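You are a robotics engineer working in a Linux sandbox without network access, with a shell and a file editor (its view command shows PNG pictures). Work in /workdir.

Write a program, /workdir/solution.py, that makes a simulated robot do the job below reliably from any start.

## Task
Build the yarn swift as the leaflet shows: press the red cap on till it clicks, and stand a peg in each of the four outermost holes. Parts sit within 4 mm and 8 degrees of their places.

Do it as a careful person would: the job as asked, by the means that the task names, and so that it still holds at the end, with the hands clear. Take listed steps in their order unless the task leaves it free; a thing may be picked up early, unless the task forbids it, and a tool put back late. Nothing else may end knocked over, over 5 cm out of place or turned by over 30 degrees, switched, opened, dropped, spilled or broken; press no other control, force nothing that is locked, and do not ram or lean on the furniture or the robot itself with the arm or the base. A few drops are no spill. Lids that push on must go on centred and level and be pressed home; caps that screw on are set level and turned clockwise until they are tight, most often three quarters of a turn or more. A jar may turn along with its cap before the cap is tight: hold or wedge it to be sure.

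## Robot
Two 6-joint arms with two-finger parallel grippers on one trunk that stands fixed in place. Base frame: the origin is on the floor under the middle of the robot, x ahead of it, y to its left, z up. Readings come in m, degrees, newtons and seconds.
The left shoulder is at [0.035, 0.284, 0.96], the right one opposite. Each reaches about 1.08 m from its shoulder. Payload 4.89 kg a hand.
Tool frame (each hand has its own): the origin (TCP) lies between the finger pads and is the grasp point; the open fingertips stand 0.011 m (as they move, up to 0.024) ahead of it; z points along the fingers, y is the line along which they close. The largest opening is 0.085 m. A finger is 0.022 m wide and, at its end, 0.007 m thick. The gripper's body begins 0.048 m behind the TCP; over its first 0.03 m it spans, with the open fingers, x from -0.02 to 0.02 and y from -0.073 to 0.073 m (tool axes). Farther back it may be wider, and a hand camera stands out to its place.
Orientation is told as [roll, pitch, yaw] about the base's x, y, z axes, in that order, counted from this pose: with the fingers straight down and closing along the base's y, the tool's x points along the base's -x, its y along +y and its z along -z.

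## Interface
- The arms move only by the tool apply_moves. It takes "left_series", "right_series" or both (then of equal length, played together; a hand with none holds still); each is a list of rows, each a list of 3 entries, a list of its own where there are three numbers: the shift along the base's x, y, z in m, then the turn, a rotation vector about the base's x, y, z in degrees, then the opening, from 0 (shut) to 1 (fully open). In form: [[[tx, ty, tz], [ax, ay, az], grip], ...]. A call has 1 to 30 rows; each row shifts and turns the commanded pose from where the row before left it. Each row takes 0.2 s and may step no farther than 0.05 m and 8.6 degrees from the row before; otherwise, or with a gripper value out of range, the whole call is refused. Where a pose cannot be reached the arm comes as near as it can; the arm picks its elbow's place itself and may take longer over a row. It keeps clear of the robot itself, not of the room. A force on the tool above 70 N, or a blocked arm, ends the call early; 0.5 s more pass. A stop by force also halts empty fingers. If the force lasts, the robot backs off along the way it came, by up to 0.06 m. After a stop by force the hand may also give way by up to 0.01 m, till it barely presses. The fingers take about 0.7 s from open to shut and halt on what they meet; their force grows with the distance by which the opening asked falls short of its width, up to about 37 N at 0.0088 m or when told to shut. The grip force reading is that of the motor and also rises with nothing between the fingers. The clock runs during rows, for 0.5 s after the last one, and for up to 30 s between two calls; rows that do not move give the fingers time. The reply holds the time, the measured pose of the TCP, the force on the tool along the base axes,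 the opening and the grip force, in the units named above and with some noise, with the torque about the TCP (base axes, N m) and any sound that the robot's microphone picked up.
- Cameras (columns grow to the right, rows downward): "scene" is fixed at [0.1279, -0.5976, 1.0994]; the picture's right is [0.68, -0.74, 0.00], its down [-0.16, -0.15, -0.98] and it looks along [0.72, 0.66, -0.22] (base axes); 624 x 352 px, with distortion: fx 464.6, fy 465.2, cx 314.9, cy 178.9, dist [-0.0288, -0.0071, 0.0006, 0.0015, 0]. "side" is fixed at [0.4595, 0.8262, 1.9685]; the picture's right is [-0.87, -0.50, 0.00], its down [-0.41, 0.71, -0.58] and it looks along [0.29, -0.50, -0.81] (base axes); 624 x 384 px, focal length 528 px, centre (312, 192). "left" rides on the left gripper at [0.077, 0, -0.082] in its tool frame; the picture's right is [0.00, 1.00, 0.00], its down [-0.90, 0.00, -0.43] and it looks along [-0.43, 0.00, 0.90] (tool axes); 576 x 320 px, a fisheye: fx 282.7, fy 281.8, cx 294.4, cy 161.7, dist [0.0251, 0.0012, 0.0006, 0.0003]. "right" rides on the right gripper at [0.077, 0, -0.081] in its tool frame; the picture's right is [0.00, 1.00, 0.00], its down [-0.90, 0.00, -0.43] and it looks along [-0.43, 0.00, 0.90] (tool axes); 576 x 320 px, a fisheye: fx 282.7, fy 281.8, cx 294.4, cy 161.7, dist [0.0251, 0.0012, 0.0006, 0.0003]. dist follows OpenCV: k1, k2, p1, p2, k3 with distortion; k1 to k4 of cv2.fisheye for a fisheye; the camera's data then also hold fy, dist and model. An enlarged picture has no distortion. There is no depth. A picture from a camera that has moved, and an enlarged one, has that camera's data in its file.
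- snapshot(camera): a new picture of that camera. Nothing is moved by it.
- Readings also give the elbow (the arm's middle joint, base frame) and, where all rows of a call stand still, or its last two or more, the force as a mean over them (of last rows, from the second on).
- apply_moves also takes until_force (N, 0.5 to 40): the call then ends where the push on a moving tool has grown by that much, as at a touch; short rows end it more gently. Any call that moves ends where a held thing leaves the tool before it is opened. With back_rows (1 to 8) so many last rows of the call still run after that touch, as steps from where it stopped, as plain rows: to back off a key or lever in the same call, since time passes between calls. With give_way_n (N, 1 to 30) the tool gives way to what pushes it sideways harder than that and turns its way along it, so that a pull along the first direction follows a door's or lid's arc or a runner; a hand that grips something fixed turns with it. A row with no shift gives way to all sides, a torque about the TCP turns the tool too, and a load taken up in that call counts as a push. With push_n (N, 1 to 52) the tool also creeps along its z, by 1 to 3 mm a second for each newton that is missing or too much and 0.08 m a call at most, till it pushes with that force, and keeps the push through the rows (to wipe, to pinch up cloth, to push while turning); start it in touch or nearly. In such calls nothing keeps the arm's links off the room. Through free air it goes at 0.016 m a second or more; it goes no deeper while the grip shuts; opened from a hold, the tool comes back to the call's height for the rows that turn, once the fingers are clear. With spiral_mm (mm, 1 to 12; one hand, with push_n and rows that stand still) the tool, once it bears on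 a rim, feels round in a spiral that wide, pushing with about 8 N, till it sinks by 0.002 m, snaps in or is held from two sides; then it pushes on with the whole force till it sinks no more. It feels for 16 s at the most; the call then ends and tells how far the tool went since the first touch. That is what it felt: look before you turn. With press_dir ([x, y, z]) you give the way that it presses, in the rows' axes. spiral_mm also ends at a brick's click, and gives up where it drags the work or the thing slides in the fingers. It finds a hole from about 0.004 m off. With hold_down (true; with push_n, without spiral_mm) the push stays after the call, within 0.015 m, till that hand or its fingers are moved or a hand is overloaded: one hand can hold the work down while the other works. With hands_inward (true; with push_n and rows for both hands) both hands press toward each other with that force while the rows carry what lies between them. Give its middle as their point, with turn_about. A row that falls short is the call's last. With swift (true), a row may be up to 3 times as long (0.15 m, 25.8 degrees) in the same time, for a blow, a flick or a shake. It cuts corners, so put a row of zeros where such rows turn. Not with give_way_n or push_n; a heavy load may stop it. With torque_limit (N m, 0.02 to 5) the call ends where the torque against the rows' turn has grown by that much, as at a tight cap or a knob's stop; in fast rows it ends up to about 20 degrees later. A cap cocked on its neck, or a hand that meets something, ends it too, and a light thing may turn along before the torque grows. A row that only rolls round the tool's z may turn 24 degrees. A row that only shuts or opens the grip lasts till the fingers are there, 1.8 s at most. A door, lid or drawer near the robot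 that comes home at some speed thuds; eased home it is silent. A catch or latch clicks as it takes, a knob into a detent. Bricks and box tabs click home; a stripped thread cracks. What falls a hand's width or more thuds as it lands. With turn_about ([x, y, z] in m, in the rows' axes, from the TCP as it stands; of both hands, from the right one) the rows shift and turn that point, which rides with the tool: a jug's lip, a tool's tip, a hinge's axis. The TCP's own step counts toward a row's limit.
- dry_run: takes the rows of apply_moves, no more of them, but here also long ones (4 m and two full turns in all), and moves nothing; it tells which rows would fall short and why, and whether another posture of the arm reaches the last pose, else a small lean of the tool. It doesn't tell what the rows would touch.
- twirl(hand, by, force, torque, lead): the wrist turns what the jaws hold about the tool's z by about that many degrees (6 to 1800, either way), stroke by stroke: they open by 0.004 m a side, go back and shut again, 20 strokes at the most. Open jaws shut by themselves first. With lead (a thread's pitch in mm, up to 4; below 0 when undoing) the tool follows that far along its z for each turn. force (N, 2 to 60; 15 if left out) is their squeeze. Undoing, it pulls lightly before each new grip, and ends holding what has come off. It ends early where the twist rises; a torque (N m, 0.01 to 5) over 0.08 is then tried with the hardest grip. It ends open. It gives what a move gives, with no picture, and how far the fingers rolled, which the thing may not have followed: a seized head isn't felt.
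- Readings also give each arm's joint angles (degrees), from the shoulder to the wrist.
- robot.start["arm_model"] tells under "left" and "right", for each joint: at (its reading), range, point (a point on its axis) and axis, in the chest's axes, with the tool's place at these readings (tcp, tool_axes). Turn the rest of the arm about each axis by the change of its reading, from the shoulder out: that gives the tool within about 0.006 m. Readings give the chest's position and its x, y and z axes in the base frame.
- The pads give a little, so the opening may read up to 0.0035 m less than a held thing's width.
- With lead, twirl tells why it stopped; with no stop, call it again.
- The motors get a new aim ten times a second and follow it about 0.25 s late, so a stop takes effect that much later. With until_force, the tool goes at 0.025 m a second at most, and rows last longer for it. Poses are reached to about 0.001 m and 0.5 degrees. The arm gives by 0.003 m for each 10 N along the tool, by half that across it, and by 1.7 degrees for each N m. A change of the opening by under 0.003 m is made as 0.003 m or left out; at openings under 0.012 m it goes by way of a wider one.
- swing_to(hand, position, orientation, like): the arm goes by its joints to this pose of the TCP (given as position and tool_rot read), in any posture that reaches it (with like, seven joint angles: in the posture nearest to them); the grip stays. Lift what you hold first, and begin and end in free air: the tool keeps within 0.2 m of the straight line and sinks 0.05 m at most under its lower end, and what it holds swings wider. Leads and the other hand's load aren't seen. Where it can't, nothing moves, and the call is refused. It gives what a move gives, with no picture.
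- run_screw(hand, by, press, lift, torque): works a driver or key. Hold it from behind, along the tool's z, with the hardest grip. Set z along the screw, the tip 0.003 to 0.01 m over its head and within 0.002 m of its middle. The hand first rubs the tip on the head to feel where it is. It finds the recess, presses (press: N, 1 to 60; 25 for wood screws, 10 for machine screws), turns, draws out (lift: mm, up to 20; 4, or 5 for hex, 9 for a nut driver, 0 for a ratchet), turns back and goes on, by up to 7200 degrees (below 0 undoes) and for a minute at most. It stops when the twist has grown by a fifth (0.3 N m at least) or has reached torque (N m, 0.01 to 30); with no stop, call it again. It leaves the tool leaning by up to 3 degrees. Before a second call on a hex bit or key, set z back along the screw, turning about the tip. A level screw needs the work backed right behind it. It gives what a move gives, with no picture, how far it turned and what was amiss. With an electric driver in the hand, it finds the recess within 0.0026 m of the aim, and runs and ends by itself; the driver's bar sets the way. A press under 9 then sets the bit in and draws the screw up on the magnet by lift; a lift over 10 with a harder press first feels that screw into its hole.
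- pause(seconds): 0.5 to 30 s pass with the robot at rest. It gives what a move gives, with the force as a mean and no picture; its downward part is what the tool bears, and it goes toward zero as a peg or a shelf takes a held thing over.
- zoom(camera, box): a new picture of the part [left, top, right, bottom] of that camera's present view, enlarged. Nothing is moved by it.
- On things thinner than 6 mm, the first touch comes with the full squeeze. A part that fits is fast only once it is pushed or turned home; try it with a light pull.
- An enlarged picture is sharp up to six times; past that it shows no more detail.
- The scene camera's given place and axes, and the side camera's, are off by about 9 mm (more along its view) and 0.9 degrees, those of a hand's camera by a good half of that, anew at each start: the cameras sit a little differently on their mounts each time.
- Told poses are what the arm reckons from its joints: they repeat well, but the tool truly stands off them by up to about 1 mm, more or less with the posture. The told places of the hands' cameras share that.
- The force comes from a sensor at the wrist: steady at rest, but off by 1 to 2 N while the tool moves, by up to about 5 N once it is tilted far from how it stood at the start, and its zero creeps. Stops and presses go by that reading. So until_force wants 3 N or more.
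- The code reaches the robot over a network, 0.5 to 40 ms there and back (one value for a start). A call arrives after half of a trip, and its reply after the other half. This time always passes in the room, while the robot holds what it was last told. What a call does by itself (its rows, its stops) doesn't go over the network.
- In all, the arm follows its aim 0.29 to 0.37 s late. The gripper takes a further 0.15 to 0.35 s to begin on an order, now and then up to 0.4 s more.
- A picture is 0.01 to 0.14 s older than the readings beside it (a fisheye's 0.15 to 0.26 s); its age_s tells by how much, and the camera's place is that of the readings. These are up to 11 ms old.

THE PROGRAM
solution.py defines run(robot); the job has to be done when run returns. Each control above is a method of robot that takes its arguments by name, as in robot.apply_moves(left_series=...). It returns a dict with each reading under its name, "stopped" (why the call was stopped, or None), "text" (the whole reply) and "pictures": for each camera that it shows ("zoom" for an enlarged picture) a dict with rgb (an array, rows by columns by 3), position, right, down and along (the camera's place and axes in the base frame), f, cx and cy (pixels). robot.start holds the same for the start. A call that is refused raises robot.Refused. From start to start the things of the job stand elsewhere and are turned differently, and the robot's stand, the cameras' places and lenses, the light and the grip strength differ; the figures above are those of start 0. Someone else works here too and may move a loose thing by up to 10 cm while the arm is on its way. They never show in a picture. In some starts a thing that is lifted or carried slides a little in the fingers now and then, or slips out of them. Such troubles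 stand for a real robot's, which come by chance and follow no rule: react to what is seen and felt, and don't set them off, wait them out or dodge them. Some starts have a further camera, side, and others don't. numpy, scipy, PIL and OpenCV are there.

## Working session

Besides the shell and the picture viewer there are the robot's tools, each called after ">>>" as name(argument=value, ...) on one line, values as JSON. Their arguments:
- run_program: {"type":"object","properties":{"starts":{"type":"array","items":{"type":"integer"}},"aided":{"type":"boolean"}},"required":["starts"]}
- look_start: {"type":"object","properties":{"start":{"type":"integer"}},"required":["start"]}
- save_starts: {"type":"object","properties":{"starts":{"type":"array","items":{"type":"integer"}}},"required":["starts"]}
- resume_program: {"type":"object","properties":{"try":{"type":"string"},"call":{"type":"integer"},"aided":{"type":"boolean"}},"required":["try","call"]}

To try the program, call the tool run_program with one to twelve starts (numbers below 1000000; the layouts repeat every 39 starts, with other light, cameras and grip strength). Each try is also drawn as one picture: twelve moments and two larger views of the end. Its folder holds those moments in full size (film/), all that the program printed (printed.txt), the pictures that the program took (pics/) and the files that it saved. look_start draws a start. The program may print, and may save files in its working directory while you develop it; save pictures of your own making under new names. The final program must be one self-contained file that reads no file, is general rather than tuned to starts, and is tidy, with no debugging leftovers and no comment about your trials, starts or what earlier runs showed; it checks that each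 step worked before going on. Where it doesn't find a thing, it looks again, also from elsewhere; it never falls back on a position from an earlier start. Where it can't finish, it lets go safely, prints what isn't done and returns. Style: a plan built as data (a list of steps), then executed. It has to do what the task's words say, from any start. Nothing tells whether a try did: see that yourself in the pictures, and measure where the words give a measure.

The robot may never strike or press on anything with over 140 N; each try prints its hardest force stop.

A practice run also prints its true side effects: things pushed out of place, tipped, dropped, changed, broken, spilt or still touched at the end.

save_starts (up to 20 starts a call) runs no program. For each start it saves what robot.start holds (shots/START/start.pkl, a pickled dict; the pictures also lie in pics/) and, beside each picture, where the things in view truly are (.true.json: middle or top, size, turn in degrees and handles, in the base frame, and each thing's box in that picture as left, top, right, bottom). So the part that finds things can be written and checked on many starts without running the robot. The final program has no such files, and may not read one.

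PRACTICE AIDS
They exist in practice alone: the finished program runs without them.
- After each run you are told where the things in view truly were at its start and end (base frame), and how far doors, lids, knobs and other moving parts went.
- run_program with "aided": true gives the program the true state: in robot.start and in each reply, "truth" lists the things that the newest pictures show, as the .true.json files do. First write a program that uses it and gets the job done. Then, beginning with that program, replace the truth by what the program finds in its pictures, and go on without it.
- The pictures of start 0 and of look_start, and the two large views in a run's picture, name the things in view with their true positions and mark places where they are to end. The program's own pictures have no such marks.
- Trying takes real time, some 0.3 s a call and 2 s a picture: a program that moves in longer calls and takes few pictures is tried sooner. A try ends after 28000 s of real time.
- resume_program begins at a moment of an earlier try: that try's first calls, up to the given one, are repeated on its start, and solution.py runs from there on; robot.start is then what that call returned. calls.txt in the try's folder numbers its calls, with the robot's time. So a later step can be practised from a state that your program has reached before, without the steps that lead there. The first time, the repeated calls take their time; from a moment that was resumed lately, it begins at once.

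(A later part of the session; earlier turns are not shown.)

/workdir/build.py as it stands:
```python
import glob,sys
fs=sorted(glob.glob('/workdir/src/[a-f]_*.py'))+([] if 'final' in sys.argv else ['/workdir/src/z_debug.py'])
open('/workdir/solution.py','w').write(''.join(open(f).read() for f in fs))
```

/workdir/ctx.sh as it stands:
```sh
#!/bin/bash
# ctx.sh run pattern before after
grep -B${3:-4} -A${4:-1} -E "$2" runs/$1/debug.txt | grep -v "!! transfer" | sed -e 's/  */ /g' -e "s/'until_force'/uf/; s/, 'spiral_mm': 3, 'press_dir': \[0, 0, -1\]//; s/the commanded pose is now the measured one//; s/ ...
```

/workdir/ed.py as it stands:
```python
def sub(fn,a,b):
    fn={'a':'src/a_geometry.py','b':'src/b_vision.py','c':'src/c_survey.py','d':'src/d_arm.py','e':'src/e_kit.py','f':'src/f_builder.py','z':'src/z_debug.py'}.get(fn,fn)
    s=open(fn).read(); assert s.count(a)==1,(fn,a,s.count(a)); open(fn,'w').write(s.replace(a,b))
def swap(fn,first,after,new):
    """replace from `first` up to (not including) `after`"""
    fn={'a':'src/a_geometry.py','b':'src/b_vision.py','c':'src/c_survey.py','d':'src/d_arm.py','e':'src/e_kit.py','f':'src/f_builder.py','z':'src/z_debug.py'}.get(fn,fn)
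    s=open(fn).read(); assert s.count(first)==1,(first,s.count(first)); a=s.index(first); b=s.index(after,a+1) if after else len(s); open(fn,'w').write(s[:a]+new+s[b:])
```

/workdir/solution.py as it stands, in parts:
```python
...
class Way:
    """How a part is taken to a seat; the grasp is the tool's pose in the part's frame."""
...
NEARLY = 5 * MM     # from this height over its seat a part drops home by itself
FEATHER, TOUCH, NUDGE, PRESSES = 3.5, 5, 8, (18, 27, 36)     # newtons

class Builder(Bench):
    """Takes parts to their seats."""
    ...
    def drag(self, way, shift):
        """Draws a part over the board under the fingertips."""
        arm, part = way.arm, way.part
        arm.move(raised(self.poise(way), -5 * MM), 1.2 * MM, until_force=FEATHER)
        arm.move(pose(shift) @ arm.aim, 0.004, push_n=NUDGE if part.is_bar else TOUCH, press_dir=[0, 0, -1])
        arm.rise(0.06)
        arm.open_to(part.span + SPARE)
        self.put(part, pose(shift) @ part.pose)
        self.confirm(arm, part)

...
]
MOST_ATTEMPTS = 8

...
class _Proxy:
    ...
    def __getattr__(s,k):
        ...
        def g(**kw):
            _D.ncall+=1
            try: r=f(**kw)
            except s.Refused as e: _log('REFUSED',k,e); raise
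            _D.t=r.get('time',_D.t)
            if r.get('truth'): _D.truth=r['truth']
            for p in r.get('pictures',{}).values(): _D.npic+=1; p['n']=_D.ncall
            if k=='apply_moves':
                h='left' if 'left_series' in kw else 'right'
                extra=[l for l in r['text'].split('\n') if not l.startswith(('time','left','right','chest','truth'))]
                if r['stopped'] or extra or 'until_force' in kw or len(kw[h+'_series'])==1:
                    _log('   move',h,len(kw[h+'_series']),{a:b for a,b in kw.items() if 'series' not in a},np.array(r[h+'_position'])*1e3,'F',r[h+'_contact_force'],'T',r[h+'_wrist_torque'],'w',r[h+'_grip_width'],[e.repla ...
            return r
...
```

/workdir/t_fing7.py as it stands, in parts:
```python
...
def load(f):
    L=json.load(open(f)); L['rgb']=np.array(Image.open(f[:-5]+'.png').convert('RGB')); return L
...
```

>>> run_program(starts=[121,125,126,127,128,129,130,131,132,136], aided=true)

```text
start 121: the program ran to its end; ended at 608 s after 302 calls; force stops 0; side effects: none; picture: runs/022_start121/film.png
truly, at the start (base frame, m): cross foot middle [0.875, 0.285, 0.763], turned 0.0 degrees; swift hub middle [0.824, -0.288, 0.764], turned -7.0 degrees; brass collar middle [0.717, 0.026, 0.757], turned -111.0 degrees; swift arm middle [0.9, 0.363, 0.768], turned 0.0 degrees; swift arm middle [0.9, 0.427, 0.768], turned 0.0 degrees; yarn peg middle [0.875, -0.18, 0.803], turned -90.0 degrees; yarn peg middle [0.875, -0.23, 0.803], turned -90.0 degrees; yarn peg middle [0.875, -0.28, 0.803], turned -90.0 degrees; yarn peg middle [0.875, -0.33, 0.803], turned -90.0 degrees; spindle cap middle [0.997, -0.095, 0.76], turned -156.0 degrees
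truly, at the end (base frame, m): cross foot middle [0.885, 0.044, 0.763], turned 45.0 degrees; swift hub middle [0.886, 0.044, 0.792], turned 20.0 degrees; brass collar middle [0.717, 0.026, 0.757], turned -111.0 degrees; swift arm middle [0.886, 0.045, 0.816], turned 135.0 degrees; swift arm middle [0.886, 0.045, 0.816], turned 44.0 degrees; yarn peg middle [0.875, -0.18, 0.803], turned -90.0 degrees; yarn peg middle [0.875, -0.23, 0.803], turned -90.0 degrees; yarn peg middle [0.875, -0.28, 0.803], turned -90.0 degrees; yarn peg middle [0.875, -0.33, 0.803], turned -90.0 degrees; spindle cap middle [0.997, -0.095, 0.76], turned -156.0 degrees
slot the cross foot into the spindle foot: the cross foot left the fingers
lay the first arm on, notch up: the lower arm left the fingers
slot the second arm into it: the upper arm left the fingers
The yarn swift is built.

start 125: the program ran to its end; ended at 438 s after 218 calls; force stops 0; side effects: none; picture: runs/022_start125/film.png
truly, at the start (base frame, m): cross foot middle [0.756, 0.207, 0.762], turned -176.0 degrees; swift hub middle [0.891, -0.182, 0.764], turned 38.0 degrees; brass collar middle [0.663, -0.279, 0.757], turned 90.0 degrees; swift arm middle [0.85, 0.313, 0.768], turned 0.0 degrees; swift arm middle [0.85, 0.377, 0.768], turned 0.0 degrees; yarn peg middle [0.825, -0.23, 0.803], turned -90.0 degrees; yarn peg middle [0.825, -0.28, 0.803], turned -90.0 degrees; yarn peg middle [0.825, -0.33, 0.803], turned -90.0 degrees; yarn peg middle [0.825, -0.38, 0.803], turned -90.0 degrees; spindle cap middle [0.779, -0.186, 0.76], turned 78.0 degrees
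truly, at the end (base frame, m): cross foot middle [0.835, -0.005, 0.763], turned -135.0 degrees; swift hub middle [0.835, -0.005, 0.792], turned 53.0 degrees; brass collar middle [0.663, -0.279, 0.757], turned 90.0 degrees; swift arm middle [0.835, -0.005, 0.816], turned -45.0 degrees; swift arm middle [0.835, -0.005, 0.816], turned 45.0 degrees; yarn peg middle [0.825, -0.23, 0.803], turned -90.0 degrees; yarn peg middle [0.825, -0.28, 0.803], turned -90.0 degrees; yarn peg middle [0.825, -0.33, 0.803], turned -90.0 degrees; yarn peg middle [0.825, -0.38, 0.803], turned -90.0 degrees; spindle cap middle [0.779, -0.186, 0.76], turned 78.0 degrees
lay the first arm on, notch up: the lower arm left the fingers
slot the second arm into it: the upper arm left the fingers
The yarn swift is built.

start 126: the program ran to its end; ended at 511 s after 251 calls; force stops 0; side effects: none; picture: runs/022_start126/film.png
truly, at the start (base frame, m): cross foot middle [0.796, 0.211, 0.763], turned -169.0 degrees; swift hub middle [0.685, -0.309, 0.764], turned -112.0 degrees; brass collar middle [0.639, -0.185, 0.753], turned 48.0 degrees; swift arm middle [0.85, 0.363, 0.768], turned 0.0 degrees; swift arm middle [0.85, 0.427, 0.768], turned 0.0 degrees; yarn peg middle [0.825, -0.18, 0.803], turned -90.0 degrees; yarn peg middle [0.825, -0.23, 0.803], turned -90.0 degrees; yarn peg middle [0.825, -0.28, 0.803], turned -90.0 degrees; yarn peg middle [0.825, -0.33, 0.803], turned -90.0 degrees; spindle cap middle [0.899, -0.188, 0.76], turned -22.0 degrees; spindle foot middle [0.835, 0.045, 0.802], turned -45.0 degrees; yarn swift project board middle [0.84, 0.045, 0.753], turned -90.0 degrees
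truly, at the end (base frame, m): cross foot middle [0.834, 0.044, 0.763], turned -135.0 degrees; swift hub middle [0.834, 0.044, 0.792], turned -112.0 degrees; brass collar middle [0.639, -0.185, 0.753], turned 48.0 degrees; swift arm middle [0.835, 0.044, 0.816], turned -45.0 degrees; swift arm middle [0.835, 0.045, 0.816], turned 45.0 degrees; yarn peg middle [0.825, -0.18, 0.803], turned -90.0 degrees; yarn peg middle [0.825, -0.23, 0.803], turned -90.0 degrees; yarn peg middle [0.825, -0.28, 0.803], turned -90.0 degrees; yarn peg middle [0.825, -0.33, 0.803], turned -90.0 degrees; spindle cap middle [0.899, -0.188, 0.76], turned -22.0 degrees
slide the hub on: the hub left the fingers
lay the first arm on, notch up: the lower arm left the fingers
slot the second arm into it: the upper arm left the fingers
The yarn swift is built.

start 127: the program ran to its end; ended at 423 s after 215 calls; force stops 0; side effects: none; picture: runs/022_start127/film.png
truly, at the start (base frame, m): cross foot middle [0.871, 0.233, 0.763], turned 162.0 degrees; swift hub middle [0.766, -0.136, 0.764], turned 61.0 degrees; brass collar middle [0.686, -0.082, 0.757], turned -178.0 degrees; swift arm middle [0.85, 0.363, 0.768], turned 0.0 degrees; swift arm middle [0.85, 0.427, 0.768], turned 0.0 degrees; yarn peg middle [0.825, -0.18, 0.803], turned -90.0 degrees; yarn peg middle [0.825, -0.23, 0.803], turned -90.0 degrees; yarn peg middle [0.825, -0.28, 0.803], turned -90.0 degrees; yarn peg middle [0.825, -0.33, 0.803], turned -90.0 degrees; spindle cap middle [0.929, -0.264, 0.76], turned -123.0 degrees; spindle foot middle [0.835, 0.045, 0.802], turned -45.0 degrees
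truly, at the end (base frame, m): cross foot middle [0.835, 0.045, 0.763], turned -135.0 degrees; swift hub middle [0.836, 0.045, 0.792], turned 76.0 degrees; brass collar middle [0.686, -0.082, 0.757], turned -178.0 degrees; swift arm middle [0.836, 0.045, 0.816], turned -45.0 degrees; swift arm middle [0.836, 0.045, 0.816], turned 45.0 degrees; yarn peg middle [0.825, -0.18, 0.803], turned -90.0 degrees; yarn peg middle [0.825, -0.23, 0.803], turned -90.0 degrees; yarn peg middle [0.825, -0.28, 0.803], turned -90.0 degrees; yarn peg middle [0.825, -0.33, 0.803], turned -90.0 degrees; spindle cap middle [0.929, -0.264, 0.76], turned -123.0 degrees
lay the first arm on, notch up: the lower arm left the fingers
slot the second arm into it: the upper arm left the fingers
The yarn swift is built.

start 128: the program ran to its end; ended at 446 s after 217 calls; force stops 0; side effects: none; picture: runs/022_start128/film.png
truly, at the start (base frame, m): cross foot middle [0.906, 0.249, 0.763], turned -1.0 degrees; swift hub middle [0.884, -0.355, 0.764], turned -65.0 degrees; brass collar middle [0.923, -0.263, 0.757], turned -128.0 degrees; swift arm middle [0.85, 0.363, 0.768], turned 0.0 degrees; swift arm middle [0.85, 0.427, 0.768], turned 0.0 degrees; yarn peg middle [0.825, -0.18, 0.803], turned -90.0 degrees; yarn peg middle [0.825, -0.23, 0.803], turned -90.0 degrees; yarn peg middle [0.825, -0.28, 0.803], turned -90.0 degrees; yarn peg middle [0.825, -0.33, 0.803], turned -90.0 degrees; spindle cap middle [0.909, -0.204, 0.76], turned 125.0 degrees; spindle foot middle [0.835, 0.045, 0.802], turned -45.0 degrees; yarn swift project board middle [0.84, 0.045, 0.753], turned -90.0 degrees
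truly, at the end (base frame, m): cross foot middle [0.836, 0.045, 0.763], turned 45.0 degrees; swift hub middle [0.836, 0.045, 0.792], turned -50.0 degrees; brass collar middle [0.923, -0.263, 0.757], turned -128.0 degrees; swift arm middle [0.835, 0.045, 0.816], turned -45.0 degrees; swift arm middle [0.835, 0.045, 0.816], turned 45.0 degrees; yarn peg middle [0.825, -0.18, 0.803], turned -90.0 degrees; yarn peg middle [0.825, -0.23, 0.803], turned -90.0 degrees; yarn peg middle [0.825, -0.28, 0.803], turned -90.0 degrees; yarn peg middle [0.825, -0.33, 0.803], turned -90.0 degrees; spindle cap middle [0.909, -0.204, 0.76], turned 125.0 degrees
lay the first arm on, notch up: the lower arm left the fingers
slot the second arm into it: the upper arm left the fingers
The yarn swift is built.

start 129: the program ran to its end; ended at 595 s after 302 calls; force stops 0; side effects: none; picture: runs/022_start129/film.png
truly, at the start (base frame, m): cross foot middle [0.825, 0.185, 0.763], turned 0.0 degrees; swift hub middle [0.887, -0.425, 0.764], turned -51.0 degrees; brass collar middle [0.912, -0.318, 0.757], turned -81.0 degrees; swift arm middle [0.85, 0.263, 0.768], turned 0.0 degrees; swift arm middle [0.85, 0.327, 0.768], turned 0.0 degrees; yarn peg middle [0.825, -0.28, 0.803], turned -90.0 degrees; yarn peg middle [0.825, -0.33, 0.803], turned -90.0 degrees; yarn peg middle [0.825, -0.38, 0.803], turned -90.0 degrees; yarn peg middle [0.825, -0.43, 0.803], turned -90.0 degrees; spindle cap middle [0.75, -0.206, 0.76], turned 34.0 degrees
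truly, at the end (base frame, m): cross foot middle [0.835, -0.055, 0.763], turned 45.0 degrees; swift hub middle [0.835, -0.055, 0.792], turned -22.0 degrees; brass collar middle [0.912, -0.318, 0.757], turned -81.0 degrees; swift arm middle [0.835, -0.056, 0.816], turned -45.0 degrees; swift arm middle [0.836, -0.056, 0.816], turned 45.0 degrees; yarn peg middle [0.825, -0.28, 0.803], turned -90.0 degrees; yarn peg middle [0.825, -0.33, 0.803], turned -90.0 degrees; yarn peg middle [0.825, -0.38, 0.803], turned -90.0 degrees; yarn peg middle [0.825, -0.43, 0.803], turned -90.0 degrees; spindle cap middle [0.75, -0.206, 0.76], turned 34.0 degrees
slot the cross foot into the spindle foot: the cross foot left the fingers
slot the cross foot into the spindle foot: the cross foot is not where it was
lay the first arm on, notch up: the lower arm left the fingers
slot the second arm into it: the upper arm left the fingers
The yarn swift is built.

start 130: the program ran to its end; ended at 566 s after 290 calls; force stops 0; side effects: none; picture: runs/022_start130/film.png
truly, at the start (base frame, m): cross foot middle [0.802, 0.161, 0.762], turned -9.0 degrees; swift hub middle [0.965, -0.346, 0.764], turned -4.0 degrees; brass collar middle [0.867, -0.432, 0.757], turned -159.0 degrees; swift arm middle [0.9, 0.313, 0.768], turned 0.0 degrees; swift arm middle [0.9, 0.377, 0.768], turned 0.0 degrees; yarn peg middle [0.875, -0.23, 0.803], turned -90.0 degrees; yarn peg middle [0.875, -0.28, 0.803], turned -90.0 degrees; yarn peg middle [0.875, -0.33, 0.803], turned -90.0 degrees; yarn peg middle [0.875, -0.38, 0.803], turned -90.0 degrees; spindle cap middle [0.811, -0.16, 0.76], turned -80.0 degrees; spindle foot middle [0.885, -0.005, 0.802], turned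 -45.0 degrees; yarn swift project board middle [0.89, -0.005, 0.753], turned -90.0 degrees
truly, at the end (base frame, m): cross foot middle [0.886, -0.005, 0.763], turned 45.0 degrees; swift hub middle [0.885, -0.005, 0.792], turned 30.0 degrees; brass collar middle [0.867, -0.432, 0.757], turned -159.0 degrees; swift arm middle [0.885, -0.005, 0.816], turned -45.0 degrees; swift arm middle [0.885, -0.005, 0.816], turned 45.0 degrees; yarn peg middle [0.875, -0.23, 0.803], turned -90.0 degrees; yarn peg middle [0.875, -0.28, 0.803], turned -90.0 degrees; yarn peg middle [0.875, -0.33, 0.803], turned -90.0 degrees; yarn peg middle [0.875, -0.38, 0.803], turned -90.0 degrees; spindle cap middle [0.811, -0.16, 0.76], turned -80.0 degrees
slide the hub on: the hub left the fingers
slide the hub on: the hub left the fingers
lay the first arm on, notch up: the lower arm left the fingers
slot the second arm into it: the upper arm left the fingers
The yarn swift is built.

start 131: the program ran to its end; ended at 530 s after 264 calls; force stops 0; side effects: none; picture: runs/022_start131/film.png
truly, at the start (base frame, m): cross foot middle [0.876, 0.276, 0.763], turned 12.0 degrees; swift hub middle [0.832, -0.389, 0.764], turned 129.0 degrees; brass collar middle [0.874, -0.286, 0.757], turned 165.0 degrees; swift arm middle [0.85, 0.363, 0.768], turned 0.0 degrees; swift arm middle [0.85, 0.427, 0.768], turned 0.0 degrees; yarn peg middle [0.825, -0.18, 0.803], turned -90.0 degrees; yarn peg middle [0.825, -0.23, 0.803], turned -90.0 degrees; yarn peg middle [0.825, -0.28, 0.803], turned -90.0 degrees; yarn peg middle [0.825, -0.33, 0.803], turned -90.0 degrees; spindle cap middle [0.708, -0.096, 0.76], turned -107.0 degrees; spindle foot middle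 [0.835, 0.045, 0.802], turned -45.0 degrees
truly, at the end (base frame, m): cross foot middle [0.836, 0.045, 0.763], turned 45.0 degrees; swift hub middle [0.835, 0.045, 0.792], turned -162.0 degrees; brass collar middle [0.874, -0.286, 0.757], turned 165.0 degrees; swift arm middle [0.836, 0.045, 0.816], turned -43.0 degrees; swift arm middle [0.835, 0.045, 0.816], turned 47.0 degrees; yarn peg middle [0.825, -0.18, 0.803], turned -90.0 degrees; yarn peg middle [0.825, -0.23, 0.803], turned -90.0 degrees; yarn peg middle [0.825, -0.28, 0.803], turned -90.0 degrees; yarn peg middle [0.825, -0.33, 0.803], turned -90.0 degrees; spindle cap middle [0.708, -0.096, 0.76], turned -107.0 degrees
lay the first arm on, notch up: the lower arm left the fingers
slot the second arm into it: the upper arm left the fingers
slot the second arm into it: the upper arm is not where it was
The yarn swift is built.

start 132: the program ran to its end; ended at 489 s after 241 calls; force stops 0; side effects: none; picture: runs/022_start132/film.png
truly, at the start (base frame, m): cross foot middle [0.762, 0.24, 0.763], turned 169.0 degrees; swift hub middle [0.638, -0.253, 0.761], turned 142.0 degrees; brass collar middle [0.714, -0.119, 0.757], turned -42.0 degrees; swift arm middle [0.85, 0.363, 0.768], turned 0.0 degrees; swift arm middle [0.85, 0.427, 0.768], turned 0.0 degrees; yarn peg middle [0.825, -0.18, 0.803], turned -90.0 degrees; yarn peg middle [0.825, -0.23, 0.803], turned -90.0 degrees; yarn peg middle [0.825, -0.28, 0.803], turned -90.0 degrees; yarn peg middle [0.825, -0.33, 0.803], turned -90.0 degrees; spindle cap middle [0.797, -0.107, 0.76], turned 89.0 degrees; spindle foot middle [0.835, 0.045, 0.802], turned -45.0 degrees; yarn swift project board middle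 [0.84, 0.045, 0.753], turned -90.0 degrees
truly, at the end (base frame, m): cross foot middle [0.835, 0.045, 0.763], turned -135.0 degrees; swift hub middle [0.835, 0.045, 0.792], turned 129.0 degrees; brass collar middle [0.714, -0.119, 0.757], turned -42.0 degrees; swift arm middle [0.835, 0.046, 0.816], turned -45.0 degrees; swift arm middle [0.835, 0.045, 0.816], turned 45.0 degrees; yarn peg middle [0.825, -0.18, 0.803], turned -90.0 degrees; yarn peg middle [0.825, -0.23, 0.803], turned -90.0 degrees; yarn peg middle [0.825, -0.28, 0.803], turned -90.0 degrees; yarn peg middle [0.825, -0.33, 0.803], turned -90.0 degrees; spindle cap middle [0.797, -0.107, 0.76], turned 89.0 degrees
lay the first arm on, notch up: the lower arm left the fingers
slot the second arm into it: the upper arm left the fingers
The yarn swift is built.

start 136: the program ran to its end; ended at 556 s after 267 calls; force stops 0; side effects: none; picture: runs/022_start136/film.png
truly, at the start (base frame, m): cross foot middle [0.875, 0.235, 0.763], turned 0.0 degrees; swift hub middle [0.941, -0.253, 0.764], turned 41.0 degrees; brass collar middle [0.726, -0.168, 0.757], turned 119.0 degrees; swift arm middle [0.9, 0.313, 0.768], turned 0.0 degrees; swift arm middle [0.9, 0.377, 0.768], turned 0.0 degrees; yarn peg middle [0.875, -0.23, 0.803], turned -90.0 degrees; yarn peg middle [0.875, -0.28, 0.803], turned -90.0 degrees; yarn peg middle [0.875, -0.33, 0.803], turned -90.0 degrees; yarn peg middle [0.875, -0.38, 0.803], turned -90.0 degrees; spindle cap middle [0.674, -0.374, 0.753], turned 98.0 degrees; spindle foot middle [0.885, -0.005, 0.802], turned -45.0 degrees
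truly, at the end (base frame, m): cross foot middle [0.884, -0.007, 0.763], turned 46.0 degrees; swift hub middle [0.884, -0.007, 0.792], turned 71.0 degrees; brass collar middle [0.726, -0.168, 0.757], turned 119.0 degrees; swift arm middle [0.884, -0.007, 0.816], turned -27.0 degrees; swift arm middle [0.884, -0.007, 0.816], turned 62.0 degrees; yarn peg middle [0.875, -0.23, 0.803], turned -90.0 degrees; yarn peg middle [0.875, -0.28, 0.803], turned -90.0 degrees; yarn peg middle [0.875, -0.33, 0.803], turned -90.0 degrees; yarn peg middle [0.875, -0.38, 0.803], turned -90.0 degrees; spindle cap middle [0.674, -0.374, 0.753], turned 98.0 degrees
lay the first arm on, notch up: the lower arm left the fingers
slot the second arm into it: the upper arm left the fingers
slot the second arm into it: the upper arm left the fingers
The yarn swift is built.
```

```bash
cd /workdir; for r in 121 126 129 130 136; do echo == $r; grep -B4 -E "RECOVER" runs/022_start$r/debug.txt | grep -v -E "transfer|RECOVER" | sed 's/  */ /g' | awk '/DROPPED/{skip=1} {buf=buf"\n"$0} /^--/{if(!skip)print buf; buf="";skip=0} END{if(!skip)print buf}' | cut -c1-190; done; ./ctx.sh 022_start131 "not where" 12 0 200 | head -16; grep -H -E "DRAG |tilt 9[0-9]\.|tilt 8[0-9]\." runs/022_*/debug.txt | grep -E "DRAG|CHECK|TRANSF" | head
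```

```text
== 121

[ 156.5 #73] PLACE 
[ 159.7 #74] move left 18 {} [838.7 138.9 923.3] F [0.4, -0.2, 0.1] T [0.02, 0.08, 0.03] w 0.0115 ['heard: thud', 'stopped in row 11 (left hand): the held thing left the tool; the commanded 
[ 159.7 #74] !! place the cross foot left the fingers
--
== 126

[ 192.5 #91] PLACE 
[ 195.1 #92] move left 20 {} [ 744.9 -217. 904.4] F [0.3, 0.5, 0.6] T [-0.09, 0.08, -0.04] w 0.0179 ['heard: thud', 'stopped in row 8 (left hand): the held thing left the tool; the commanded
[ 195.1 #92] !! place the hub left the fingers
--
== 129

[ 159.8 #81] move right 1 {} [772.2 184.7 784.4] F [-1.1, -1.6, 0.5] T [0.15, -0.12, 0.04] w 0.044 []
[ 161.7 #82] move right 5 {} [771.8 184.6 834.3] F [0.2, -1.0, 0.0] T [0.14, 0.05, 0.06] w 0.0332 ['stopped in row 5 (right hand): the held thing left the tool; the commanded pose is now the
[ 161.7 #82] !! pick the cross foot left the fingers
--

[ 223.8 #118] fit52 CROSS_FOOT [116, 118] sup 0.36 [825.24 221. 789.13] yaw 0.0 tilt 15.9 d [ 3.03 0.24 -0.08] [ 0.81 -0.03 0.04] | swift arm err [-24.76 -42. 21.13] yaw 0.0 tilt 0 1.0s
[ 223.8 #118] !! confirm the cross foot is not where it was
[ 223.8 #118] !! pick the cross foot is not where it was
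--
== 130

[ 181.5 #89] PLACE 
[ 184.9 #90] move right 23 {} [ 919.4 -168.5 918.3] F [-0.5, 0.1, -0.3] T [0.01, -0.07, -0.01] w 0.0183 ['heard: thud', 'stopped in row 14 (right hand): the held thing left the tool; the com
[ 184.9 #90] !! place the hub left the fingers
--

[ 246.4 #125] PLACE 
[ 249.3 #126] move right 17 {} [901.6 -95.6 919.7] F [0.2, -0.1, -0.3] T [0.01, 0.02, 0.02] w 0.0341 ['heard: thud', 'stopped in row 11 (right hand): the held thing left the tool; the comman
[ 249.3 #126] !! place the hub left the fingers
--
== 136

[ 342.4 #169] move left 1 {} [844.7 376. 789.8] F [-0.1, -0.4, -0.4] T [0.03, -0.11, 0.0] w 0.03 []
[ 344.2 #170] move left 5 {} [844.5 376.2 840.2] F [-0.8, -1.0, -1.0] T [0.13, -0.14, 0.04] w 0.0 ['stopped in row 5 (left hand): the held thing left the tool; the commanded pose is now the 
[ 344.2 #170] !! pick the upper arm left the fingers
--
[ 400.0 #199] fit76 UPPER_ARM [197, 199] sup 0.15 [829.97 176.15 790.26] yaw 23.2 tilt 15.3 d [-8.12 6.68 32.92] [10.71 10.92 0.16] | swift arm err [-6.03 -0.85 -6.74] yaw 19.0 tilt 160 1.1s
[ 400.0 #199] fit77 UPPER_ARM [197, 199] sup 0.75 [847.08 169.65 798.92] yaw 21.2 tilt 22.8 d [ 5.16 -5.76 -7.71] [19.85 -4.83 0.06] | swift arm err [11.08 -7.35 1.92] yaw 19.0 tilt 160 1.7s
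[ 400.0 #199] fit78 UPPER_ARM [197, 199] sup 0.66 [832.28 173.87 805.44] yaw 20.8 tilt 23.5 d [-1.65 -0.1 15.44] [10.06 0.42 -2.55] | swift arm err [-3.72 -3.13 8.44] yaw 19.0 tilt 160 1.1s
[ 400.0 #199] fit79 UPPER_ARM [197, 199] sup 0.72 [848.13 169.07 798.19] yaw 21.6 tilt 23.7 d [ 0.9 -1.06 -0.22] [ 1.06 -0.02 0.43] | swift arm err [12.13 -7.93 1.19] yaw 19.0 tilt 160 0.6s
[ 400.0 #199] TRANSFER upper arm left cost 4.4 pick [810.32 145.73 828.03] y17 l-20 seat [840. 244. 757.33] real 544
[ 400.0 #199] PICK 
[ 405.5 #200] move left 1 {} [809.4 345.4 891.3] F [0.9, 0.1, 0.3] T [0.03, 0.16, -0.08] w 0.0436 []
[ 410.2 #201] CONFIRM upper arm
[ 410.2 #202] fit80 UPPER_ARM [202] sup 0.28 [845.77 178.2 802.27] yaw 19.4 tilt 23.5 d [ 0.32 10.25 0.63] [-0.05 -0.28 -2.21] | swift arm err [9.77 1.2 5.27] yaw 19.0 tilt 160 0.2s
[ 416.2 #206] fit81 UPPER_ARM [204, 206] sup 0.43 [839.99 178.28 803.72] yaw 19.4 tilt 24.0 d [-5.2 12.43 0.17] [ 0.25 0.11 -2.4 ] | swift arm err [3.99 1.28 6.72] yaw 19.0 tilt 160 0.9s
[ 416.2 #206] fit82 UPPER_ARM [204, 206] sup 0.52 [833.42 180.72 807.37] yaw 19.6 tilt 27.0 d [-11.04 17.71 0.87] [ 3.76 -0.05 -2.16] | swift arm err [-2.58 3.72 10.37] yaw 19.0 tilt 160 0.7s
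[ 416.2 #206] fit83 UPPER_ARM [204, 206] sup 0.41 [833. 180.77 807.79] yaw 18.9 tilt 27.1 d [-0.46 0.31 0.23] [ 0.08 0.11 -0.75] | swift arm err [-3. 3.77 10.79] yaw 19.0 tilt 160 0.7s
[ 416.2 #206] !! confirm the upper arm is not where it was
[ 416.2 #206] !! pick the upper arm is not where it was
```

```bash
cd /workdir; grep -n -B3 -A8 -i "left the tool\|thud" runs/018_start78/calls.txt | head -20; sed -n '84,96p' runs/018_start78/calls.txt | cut -c1-150; ./ctx.sh 018_start78 "DROPPED cross" 1 6 150
cat > hack_resume.py <<'E'

# ---- DEV: start from a resumed moment; the first plan for each bar is refused so that it is dragged
_run2=run
def run(robot):
    class R:
        Refused=robot.Refused
        def __getattr__(s,k): return getattr(robot,k)
    r=R(); r.start=robot.start
    if RESUMED:
        saved=_pk.load(open('/workdir/shots/0/start.pkl','rb'))
        r.start=dict(saved); r.start.update(robot.start); r.start.update(robot.pause(seconds=.5))
        r.start['pictures']={s:robot.snapshot(camera=s)['pictures'][s] for s in ('left','right')}
    _run2(r)
_nw=Builder.next_way; _seen=set()
def _nw2(s,c,seat):
    if c[0].name in DRAGGED and c[0].name not in _seen: _seen.add(c[0].name); return Way()
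    return _nw(s,c,seat)
Builder.next_way=_nw2; Builder.make_room=lambda *a:False
PLAN=PLAN[:STEPS]+PLAN[-1:]; MOST_ATTEMPTS=4
E
python3 build.py; echo "RESUMED=0; STEPS=7; DRAGGED=['cross foot','lower arm','upper arm']" >> solution.py; cat hack_resume.py >> solution.py
```

```text
84 168.3 s snapshot
85 170.6 s apply_moves
86 170.6 s snapshot
87 172.6 s apply_moves
88 176.1 s apply_moves
89 176.1 s snapshot
90 178.3 s apply_moves
91 178.3 s snapshot
92 180.6 s apply_moves
93 180.6 s snapshot
94 183.5 s apply_moves
95 186.5 s apply_moves
96 186.5 s zoom
[ 148.8 #72] move left 2 {} [846.1 143.5 923.6] F [0.2, 0.0, 0.4] T [0.01, 0.03, 0.0] w 0.0504 ['heard: thud']
[ 148.8 #72] DROPPED cross foot [846.1 143.5 923.6]
[ 150.4 #73] move left 1 {} [846.1 143.5 923.7] F [0.2, -0.1, 0.4] T [0.02, 0.03, 0.01] w 0.0 []
[ 150.4 #73] !! place the cross foot left the fingers
[ 150.4 #73] RECOVER False
[ 151.6 #74] move left 1 {} [846.1 143.5 923.7] F [0.4, -0.1, 0.1] T [0.01, 0.05, 0.01] w 0.014 []
[ 153.2 #75] FOLLOW_UP cross foot [884.61 94.8 763.64] yaw 45.1 tilt 0.0
```

>>> run_program(starts=[43,41], aided=true)

```text
start 43: the program ran to its end; ended at 511 s after 259 calls; force stops 0; side effects: none; picture: runs/023_start43/film.png
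truly, at the start (base frame, m): cross foot middle [0.875, 0.285, 0.763], turned 0.0 degrees; swift hub middle [0.824, -0.288, 0.764], turned -7.0 degrees; brass collar middle [0.717, 0.026, 0.757], turned -111.0 degrees; swift arm middle [0.9, 0.363, 0.768], turned 0.0 degrees; swift arm middle [0.9, 0.427, 0.768], turned 0.0 degrees; yarn peg middle [0.875, -0.18, 0.803], turned -90.0 degrees; yarn peg middle [0.875, -0.23, 0.803], turned -90.0 degrees; yarn peg middle [0.875, -0.28, 0.803], turned -90.0 degrees; yarn peg middle [0.875, -0.33, 0.803], turned -90.0 degrees; spindle cap middle [0.997, -0.095, 0.76], turned -156.0 degrees; spindle foot middle [0.885, 0.045, 0.802], turned -45.0 degrees; yarn swift project board middle [0.89, 0.045, 0.753], turned -90.0 degrees
truly, at the end (base frame, m): cross foot middle [0.884, 0.046, 0.763], turned 45.0 degrees; swift hub middle [0.884, 0.045, 0.792], turned 23.0 degrees; brass collar middle [0.718, 0.026, 0.757], turned -111.0 degrees; swift arm middle [0.883, 0.248, 0.758], turned 0.0 degrees; swift arm middle [0.901, 0.427, 0.768], turned 0.0 degrees; yarn peg middle [0.875, -0.18, 0.803], turned -90.0 degrees; yarn peg middle [0.875, -0.23, 0.803], turned -90.0 degrees; yarn peg middle [0.875, -0.28, 0.803], turned -90.0 degrees; yarn peg middle [0.875, -0.33, 0.803], turned -90.0 degrees; spindle cap middle [0.997, -0.095, 0.76], turned -156.0 degrees
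lay the first arm on, notch up: there is no free way for the hand
lay the first arm on, notch up: the lower arm left the fingers
lay the first arm on, notch up: the lower arm left the fingers
lay the first arm on, notch up: the lower arm left the fingers
Not done: lay the first arm on, notch up; slot the second arm into it; take the hands away

start 41: the program ran to its end; ended at 481 s after 235 calls; force stops 0; side effects: none; picture: runs/023_start41/film.png
truly, at the start (base frame, m): cross foot middle [0.83, 0.298, 0.763], turned 27.0 degrees; swift hub middle [0.66, -0.005, 0.764], turned 170.0 degrees; brass collar middle [0.917, -0.103, 0.757], turned -5.0 degrees; swift arm middle [0.85, 0.413, 0.768], turned 0.0 degrees; swift arm middle [0.85, 0.477, 0.768], turned 0.0 degrees; yarn peg middle [0.825, -0.13, 0.803], turned -90.0 degrees; yarn peg middle [0.825, -0.18, 0.803], turned -90.0 degrees; yarn peg middle [0.825, -0.23, 0.803], turned -90.0 degrees; yarn peg middle [0.825, -0.28, 0.803], turned -90.0 degrees; spindle cap middle [0.784, -0.405, 0.753], turned 137.0 degrees; spindle foot middle [0.835, 0.095, 0.802], turned -45.0 degrees; yarn swift project board middle [0.84, 0.095, 0.753], turned -90.0 degrees
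truly, at the end (base frame, m): cross foot middle [0.834, 0.094, 0.763], turned 45.0 degrees; swift hub middle [0.835, 0.094, 0.792], turned -175.0 degrees; brass collar middle [0.917, -0.103, 0.757], turned -5.0 degrees; swift arm middle [0.834, 0.095, 0.816], turned -45.0 degrees; swift arm middle [0.835, 0.095, 0.816], turned 46.0 degrees; yarn peg middle [0.825, -0.13, 0.803], turned -90.0 degrees; yarn peg middle [0.825, -0.18, 0.803], turned -90.0 degrees; yarn peg middle [0.825, -0.23, 0.803], turned -90.0 degrees; yarn peg middle [0.825, -0.28, 0.803], turned -90.0 degrees; spindle cap middle [0.784, -0.405, 0.753], turned 137.0 degrees
slot the cross foot into the spindle foot: the cross foot is not where it was
lay the first arm on, notch up: there is no free way for the hand
The yarn swift is built.
```

```bash
cd /workdir; ./ctx.sh 023_start43 "DRAG " 0 12 200 | grep -E "DRAG|uf|push|fit|!!" | head -14; echo; grep -n -E "TRANSFER|RECOVER" runs/023_start43/debug.txt | sed 's/  */ /g' | cut -c1-130; ./ctx.sh 023_start43 "!! (pick|place) the lower arm left" 6 0 210;  ./ctx.sh 023_start41 "DRAG " 0 12 200 | grep -E "DRAG|uf|push|fit|!!"
```

```text
[ 119.3 #62] DRAG cross foot left [874.21 285.29 763.21] yaw 0.3 tilt 1.1 press [ 8.66 -5. 38.99] y-30 l-0 by [40. 0. 0.]
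[ 137.1 #66] move left 7 {uf: 5} [883.7 280.7 807.7] F [0.6, 0.0, 0.8] T [0.01, 0.08, -0.02] w 0.0 []
[ 139.6 #67] move left 9 {uf: 3.5} [883.8 280.5 801. ] F [0.0, 0.6, 1.4] T [-0.06, -0.02, -0.01] w 0.0 ['stop 9 (left hand): TOUCH']
[ 146.0 #71] fit29 CROSS_FOOT [71] sup 0.71 [915.96 285.19 762.66] yaw 0.4 tilt 1.6 d [ 1.75 -0.1 -0.54] [-0.46 -0.52 0.15] | cross foot err [40.96 0.19 -0.34] yaw 0.0 tilt 0 0.1s
[ 151.5 #75] fit30 CROSS_FOOT [73, 75] sup 0.45 [912.2 285.52 763.82] yaw 0.2 tilt 0.6 d [-2.01 0.23 0.62] [ 0.48 -0.09 -0.11] | cross foot err [37.2 0.52 0.82] yaw 0.0 tilt 0 0.7s
[ 151.5 #75] fit31 CROSS_FOOT [73, 75] sup 0.65 [912.37 284.88 763.61] yaw 0.2 tilt 1.4 d [-1.84 -0.4 0.39] [-0.33 -0.11 -0.07] | cross foot err [37.37 -0.12 0.61] yaw 0.0 tilt 0 0.6s
[ 151.5 #75] fit32 CROSS_FOOT [73, 75] sup 0.85 [875.89 284.78 763.49] yaw 0.2 tilt 1.3 d [-36.48 0.02 -0.14] [ 0.13 0.06 -0.04] | cross foot err [ 0.89 -0.22 0.49] yaw 0.0 tilt 0 0.6s
[ 242.4 #115] DRAG lower arm left [899.49 363.66 767.08] yaw 0.2 tilt 0.1 press [ 0. -10. 24.99] y-90 l-0 by [40. 0. 0.]
[ 255.6 #119] move left 7 {uf: 5} [900.1 353.5 796.7] F [0.0, -0.3, 0.8] T [0.06, 0.0, 0.0] w 0.0 []
[ 257.7 #120] move left 9 {uf: 3.5} [899.9 353.6 791.9] F [0.6, 0.5, 1.9] T [-0.04, 0.06, 0.0] w 0.0 ['stop 8 (left hand): TOUCH']
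[ 263.8 #124] fit45 LOWER_ARM [124] sup 0.91 [936.91 362.92 767.75] yaw 0.6 tilt 0.0 d [-2.58 -0.73 0.67] [-0.02 -0.06 0.38] | swift arm err [ 0.91 -0.08 -0.25] yaw 0.0 tilt 0 0.4s
[ 272.2 #128] fit46 SPINDLE_FOOT [126, 128] sup 0.83 [883.66 45.95 762.79] yaw -44.9 tilt 0.0 d [ 0.44 1.06 -0.45] [-0.01 0. 0.08] | spindle foot err [-0.34 0.95 -0.21] yaw -45.0 tilt 0 1.3s

66:[ 151.5 #75] TRANSFER cross foot left cost 5.2 pick [826.14 285.04 781.43] y0 l15 seat [884.6 45.87 763.16] real 181
89:[ 196.4 #95] TRANSFER hub right cost 2.3 pick [ 818.53 -288.11 777.93] y0 l20 seat [884.29 45.96 791.62] real 232
120:[ 263.8 #124] TRANSFER lower arm left cost 4.3 pick [891.92 362.43 785.96] y1 l-0 seat [882.59 45.51 816.24] real 298
131:[ 283.1 #133] RECOVER False
149:[ 337.2 #161] TRANSFER lower arm left cost 4.4 pick [843.27 247.63 776.04] y0 l-0 seat [883.66 45.95 815.79] real 391
161:[ 357.2 #171] RECOVER False
176:[ 399.0 #196] TRANSFER lower arm left cost 4.4 pick [840.21 250.79 776.02] y-1 l-0 seat [883.62 46.4 815.45] real 477
189:[ 420.8 #207] RECOVER True
218:[ 484.0 #245] TRANSFER lower arm left cost 4.5 pick [840.13 251.65 775.77] y-1 l-0 seat [883.6 46.4 816.07] real 598
230:[ 503.0 #255] RECOVER False
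[ 348.1 #166] move left 1 {} [796.3 78.7 940.8] F [-0.2, -0.6, 1.3] T [0.09, 0.01, 0.0] w 0.044 []
[ 350.4 #167] CONFIRM lower arm
[ 350.4 #168] fit57 LOWER_ARM [168] sup 0.98 [888.24 247.51 757.71] yaw 0.1 tilt 0.1 d [-0.01 -0.24 -0.09] [-0.01 -0.16 -0.06] | swift arm err [-0.76 0.51 -0.29] yaw 0.0 tilt 0 0.3s
[ 353.9 #169] move left 12 {uf: 6} [842.8 247.7 776.1] F [0.3, 0.3, 0.8] T [-0.04, 0.05, 0.0] w 0.044 []
[ 355.2 #170] move left 1 {} [842.8 247.7 776.1] F [0.7, -0.2, 0.6] T [0.04, -0.16, 0.0] w 0.03 []
[ 357.2 #171] move left 5 {} [842.7 247.5 826.7] F [-0.2, 0.1, 0.4] T [-0.01, -0.02, -0.02] w 0.0 ['stop 5 (left hand): the held thing left the tool; ']
[ 357.2 #171] !! pick the lower arm left the fingers
--
[ 411.7 #202] CONFIRM lower arm
[ 411.7 #203] fit67 LOWER_ARM [203] sup 0.98 [884.88 250.23 757.74] yaw -0.9 tilt 0.1 d [-0.31 0.15 -0.04] [-0.01 -0.16 -0.02] | swift arm err [-1.12 1.23 -0.26] yaw -1.0 tilt 0 0.2s
[ 415.0 #204] move left 12 {uf: 6} [839.8 250.8 776.4] F [-0.1, 0.2, 1.2] T [-0.03, -0.03, -0.01] w 0.044 []
[ 416.9 #205] move left 1 {} [839.8 250.8 776.5] F [-0.8, 0.2, 1.4] T [-0.05, -0.22, -0.01] w 0.03 []
[ 418.6 #206] PLACE 
[ 420.8 #207] move left 13 {} [842.2 213.7 901.5] F [-0.2, 0.1, 0.5] T [-0.01, -0.02, -0.02] w 0.0 ['heard: thud', 'stop 6 (left hand): the held thing left the tool; ']
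[ 420.8 #207] !! place the lower arm left the fingers
--
[ 493.2 #250] move left 1 {} [795.5 79. 941.3] F [0.3, -0.3, 1.1] T [0.07, 0.07, 0.0] w 0.044 []
[ 495.5 #251] CONFIRM lower arm
[ 495.5 #252] fit84 LOWER_ARM [252] sup 0.98 [885.07 250.45 757.5 ] yaw -1.0 tilt 0.1 d [-0.04 -0.4 -0.04] [-0.01 -0.13 -0.02] | swift arm err [ 0.07 0.45 -0.5 ] yaw -1.0 tilt 0 0.3s
[ 498.9 #253] move left 12 {uf: 6} [839.8 251.2 776.2] F [0.1, -0.2, 0.4] T [0.05, 0.03, 0.01] w 0.044 []
[ 501.1 #254] move left 1 {} [839.9 251.2 776.3] F [-0.2, 0.2, 1.7] T [-0.01, 0.21, 0.01] w 0.03 []
[ 503.0 #255] move left 5 {} [840.3 251.7 826.3] F [0.0, 0.4, -0.2] T [-0.04, 0.0, -0.02] w 0.0 ['stop 5 (left hand): the held thing left the tool; ']
[ 503.0 #255] !! pick the lower arm left the fingers
[ 109.3 #59] DRAG cross foot left [829.23 298.19 763.65] yaw 27.2 tilt 0.1 press [ 8.66 -5. 38.99] y-30 l-0 by [40. 0. 0.]
[ 125.5 #63] move left 7 {uf: 5} [838. 293.4 807.2] F [-0.2, 0.6, 0.3] T [-0.08, -0.02, -0.02] w 0.0 []
[ 128.0 #64] move left 9 {uf: 3.5} [838.2 293.7 801.1] F [-0.8, 0.0, 1.4] T [0.01, -0.14, 0.01] w 0.0 ['stop 9 (left hand): TOUCH']
[ 134.3 #68] fit29 CROSS_FOOT [68] sup 0.11 [865.46 306.7 763.17] yaw 23.5 tilt 0.1 d [ 0.53 9.29 -0.49] [-0.02 -0.14 -3.7 ] | cross foot err [35.46 8.7 0.17] yaw 27.0 tilt 0 0.2s
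[ 141.1 #72] fit30 CROSS_FOOT [70, 72] sup 0.49 [856.16 311.76 763.63] yaw 27.0 tilt 0.1 d [-5.44 18.04 -0.04] [-0.01 -0.16 -0.16] | cross foot err [26.16 13.76 0.63] yaw 27.0 tilt 0 0.7s
[ 141.1 #72] fit31 CROSS_FOOT [70, 72] sup 0.55 [853.53 310.74 763.5 ] yaw 27.1 tilt 0.2 d [-8.23 18.33 -0.17] [ 0.1 -0.12 -0.08] | cross foot err [23.53 12.74 0.5 ] yaw 27.0 tilt 0 0.7s
[ 141.1 #72] fit32 CROSS_FOOT [70, 72] sup 0.58 [849.27 308.64 763.42] yaw 27.1 tilt 0.2 d [-4.76 0.08 -0.07] [0.02 0.04 0.04] | cross foot err [19.27 10.64 0.42] yaw 27.0 tilt 0 0.7s
[ 141.1 #72] !! confirm the cross foot is not where it was
[ 141.1 #72] !! drag the cross foot is not where it was
[ 141.1 #72] !! draw_out the cross foot is not where it was
[ 268.4 #136] DRAG lower arm left [849.64 413.41 767.95] yaw 0.2 tilt 0.2 press [ 0. 10. 24.99] y90 l-0 by [40. 0. 0.]
[ 278.2 #139] move left 7 {uf: 5} [849.8 424.5 798.4] F [0.0, 0.1, 0.9] T [-0.01, 0.0, -0.02] w 0.0 []
[ 280.6 #140] move left 9 {uf: 3.5} [849.6 424.3 791.6] F [-0.6, -0.8, 1.4] T [0.11, -0.1, -0.01] w 0.0 ['stop 9 (left hand): TOUCH']
[ 286.8 #144] fit52 LOWER_ARM [144] sup 0.96 [884.45 413.67 767.72] yaw -0.6 tilt 0.3 d [-5.19 0.27 -0.23] [ 0.14 0.05 -0.79] | swift arm err [-1.55 0.67 -0.28] yaw -1.0 tilt 0 0.3s
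[ 293.9 #148] fit53 SPINDLE_FOOT [146, 148] sup 0.82 [834.35 94.39 763.29] yaw -44.7 tilt 0.0 d [-0.29 0.07 0.4 ] [-0. 0.01 -0.09] | spindle foot err [-0.65 0.39 0.29] yaw -45.0 tilt 0 1.4s
[ 399.1 #199] DRAG upper arm left [849.97 477.94 767.54] yaw 0.2 tilt 0.1 press [ 9.66 -2.59 33.99] y-15 l-0 by [40. 0. 0.]
[ 407.1 #202] move left 7 {uf: 5} [859.5 475.2 806.2] F [-0.3, 0.3, 1.2] T [-0.05, -0.05, -0.01] w 0.0 []
[ 409.4 #203] move left 9 {uf: 3.5} [859.8 475.1 800.7] F [-0.4, 0.0, 1.4] T [0.0, -0.1, -0.02] w 0.0 ['stop 9 (left hand): TOUCH']
[ 415.7 #207] fit68 UPPER_ARM [207] sup 0.61 [882.97 476.79 766.76] yaw -0.0 tilt 0.3 d [-7. -1.13 -0.77] [-0.17 0.27 -0.17] | swift arm err [26.97 -0.21 -1.24] yaw 0.0 tilt 180 0.3s
[ 421.6 #211] fit69 UPPER_ARM [209, 211] sup 0.98 [855.37 477.24 767.97] yaw 0.1 tilt 0.2 d [-34.6 -0.6 0.42] [ 0.04 -0.02 -0.06] | swift arm err [-0.63 0.24 -0.03] yaw 0.0 tilt 180 1.0s
[ 432.2 #215] fit70 SPINDLE_FOOT [213, 215] sup 0.77 [834.47 93.75 763.44] yaw -44.6 tilt 0.0 d [ 0.11 -0.66 0.11] [-0. 0. 0.11] | spindle foot err [-0.53 -0.25 0.44] yaw -45.0 tilt 0 1.5s
[ 432.2 #215] fit71 LOWER_ARM [213, 215] sup 0.90 [834.21 94.25 816.38] yaw -44.5 tilt 0.0 d [-0.34 0.1 0.53] [-0. 0.03 0.03] | swift arm err [-0.79 -0.75 0.38] yaw -45.0 tilt 0 1.1s
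```

```bash
cd /workdir; python3 - <<'E'
from ed import *
sub('f',"push_n=NUDGE if part.is_bar else TOUCH","push_n=FIRM if part.is_bar else TOUCH")
sub('f',"FEATHER, TOUCH, NUDGE, PRESSES = 3.5, 5, 8, (18, 27, 36)     # newtons","FEATHER, TOUCH, NUDGE, FIRM, PRESSES = 3.5, 5, 8, 25, (18, 27, 36)     # newtons")
sub('f',"MOST_ATTEMPTS = 8","MOST_ATTEMPTS = 12")
sub('z',"or 'until_force' in kw or","or 'until_force' in kw or 'push_n' in kw or")
E
python3 build.py; echo "RESUMED=0; STEPS=4; DRAGGED=['cross foot','lower arm','upper arm']" >> solution.py; cat hack_resume.py >> solution.py
```

```text
(no output)
```

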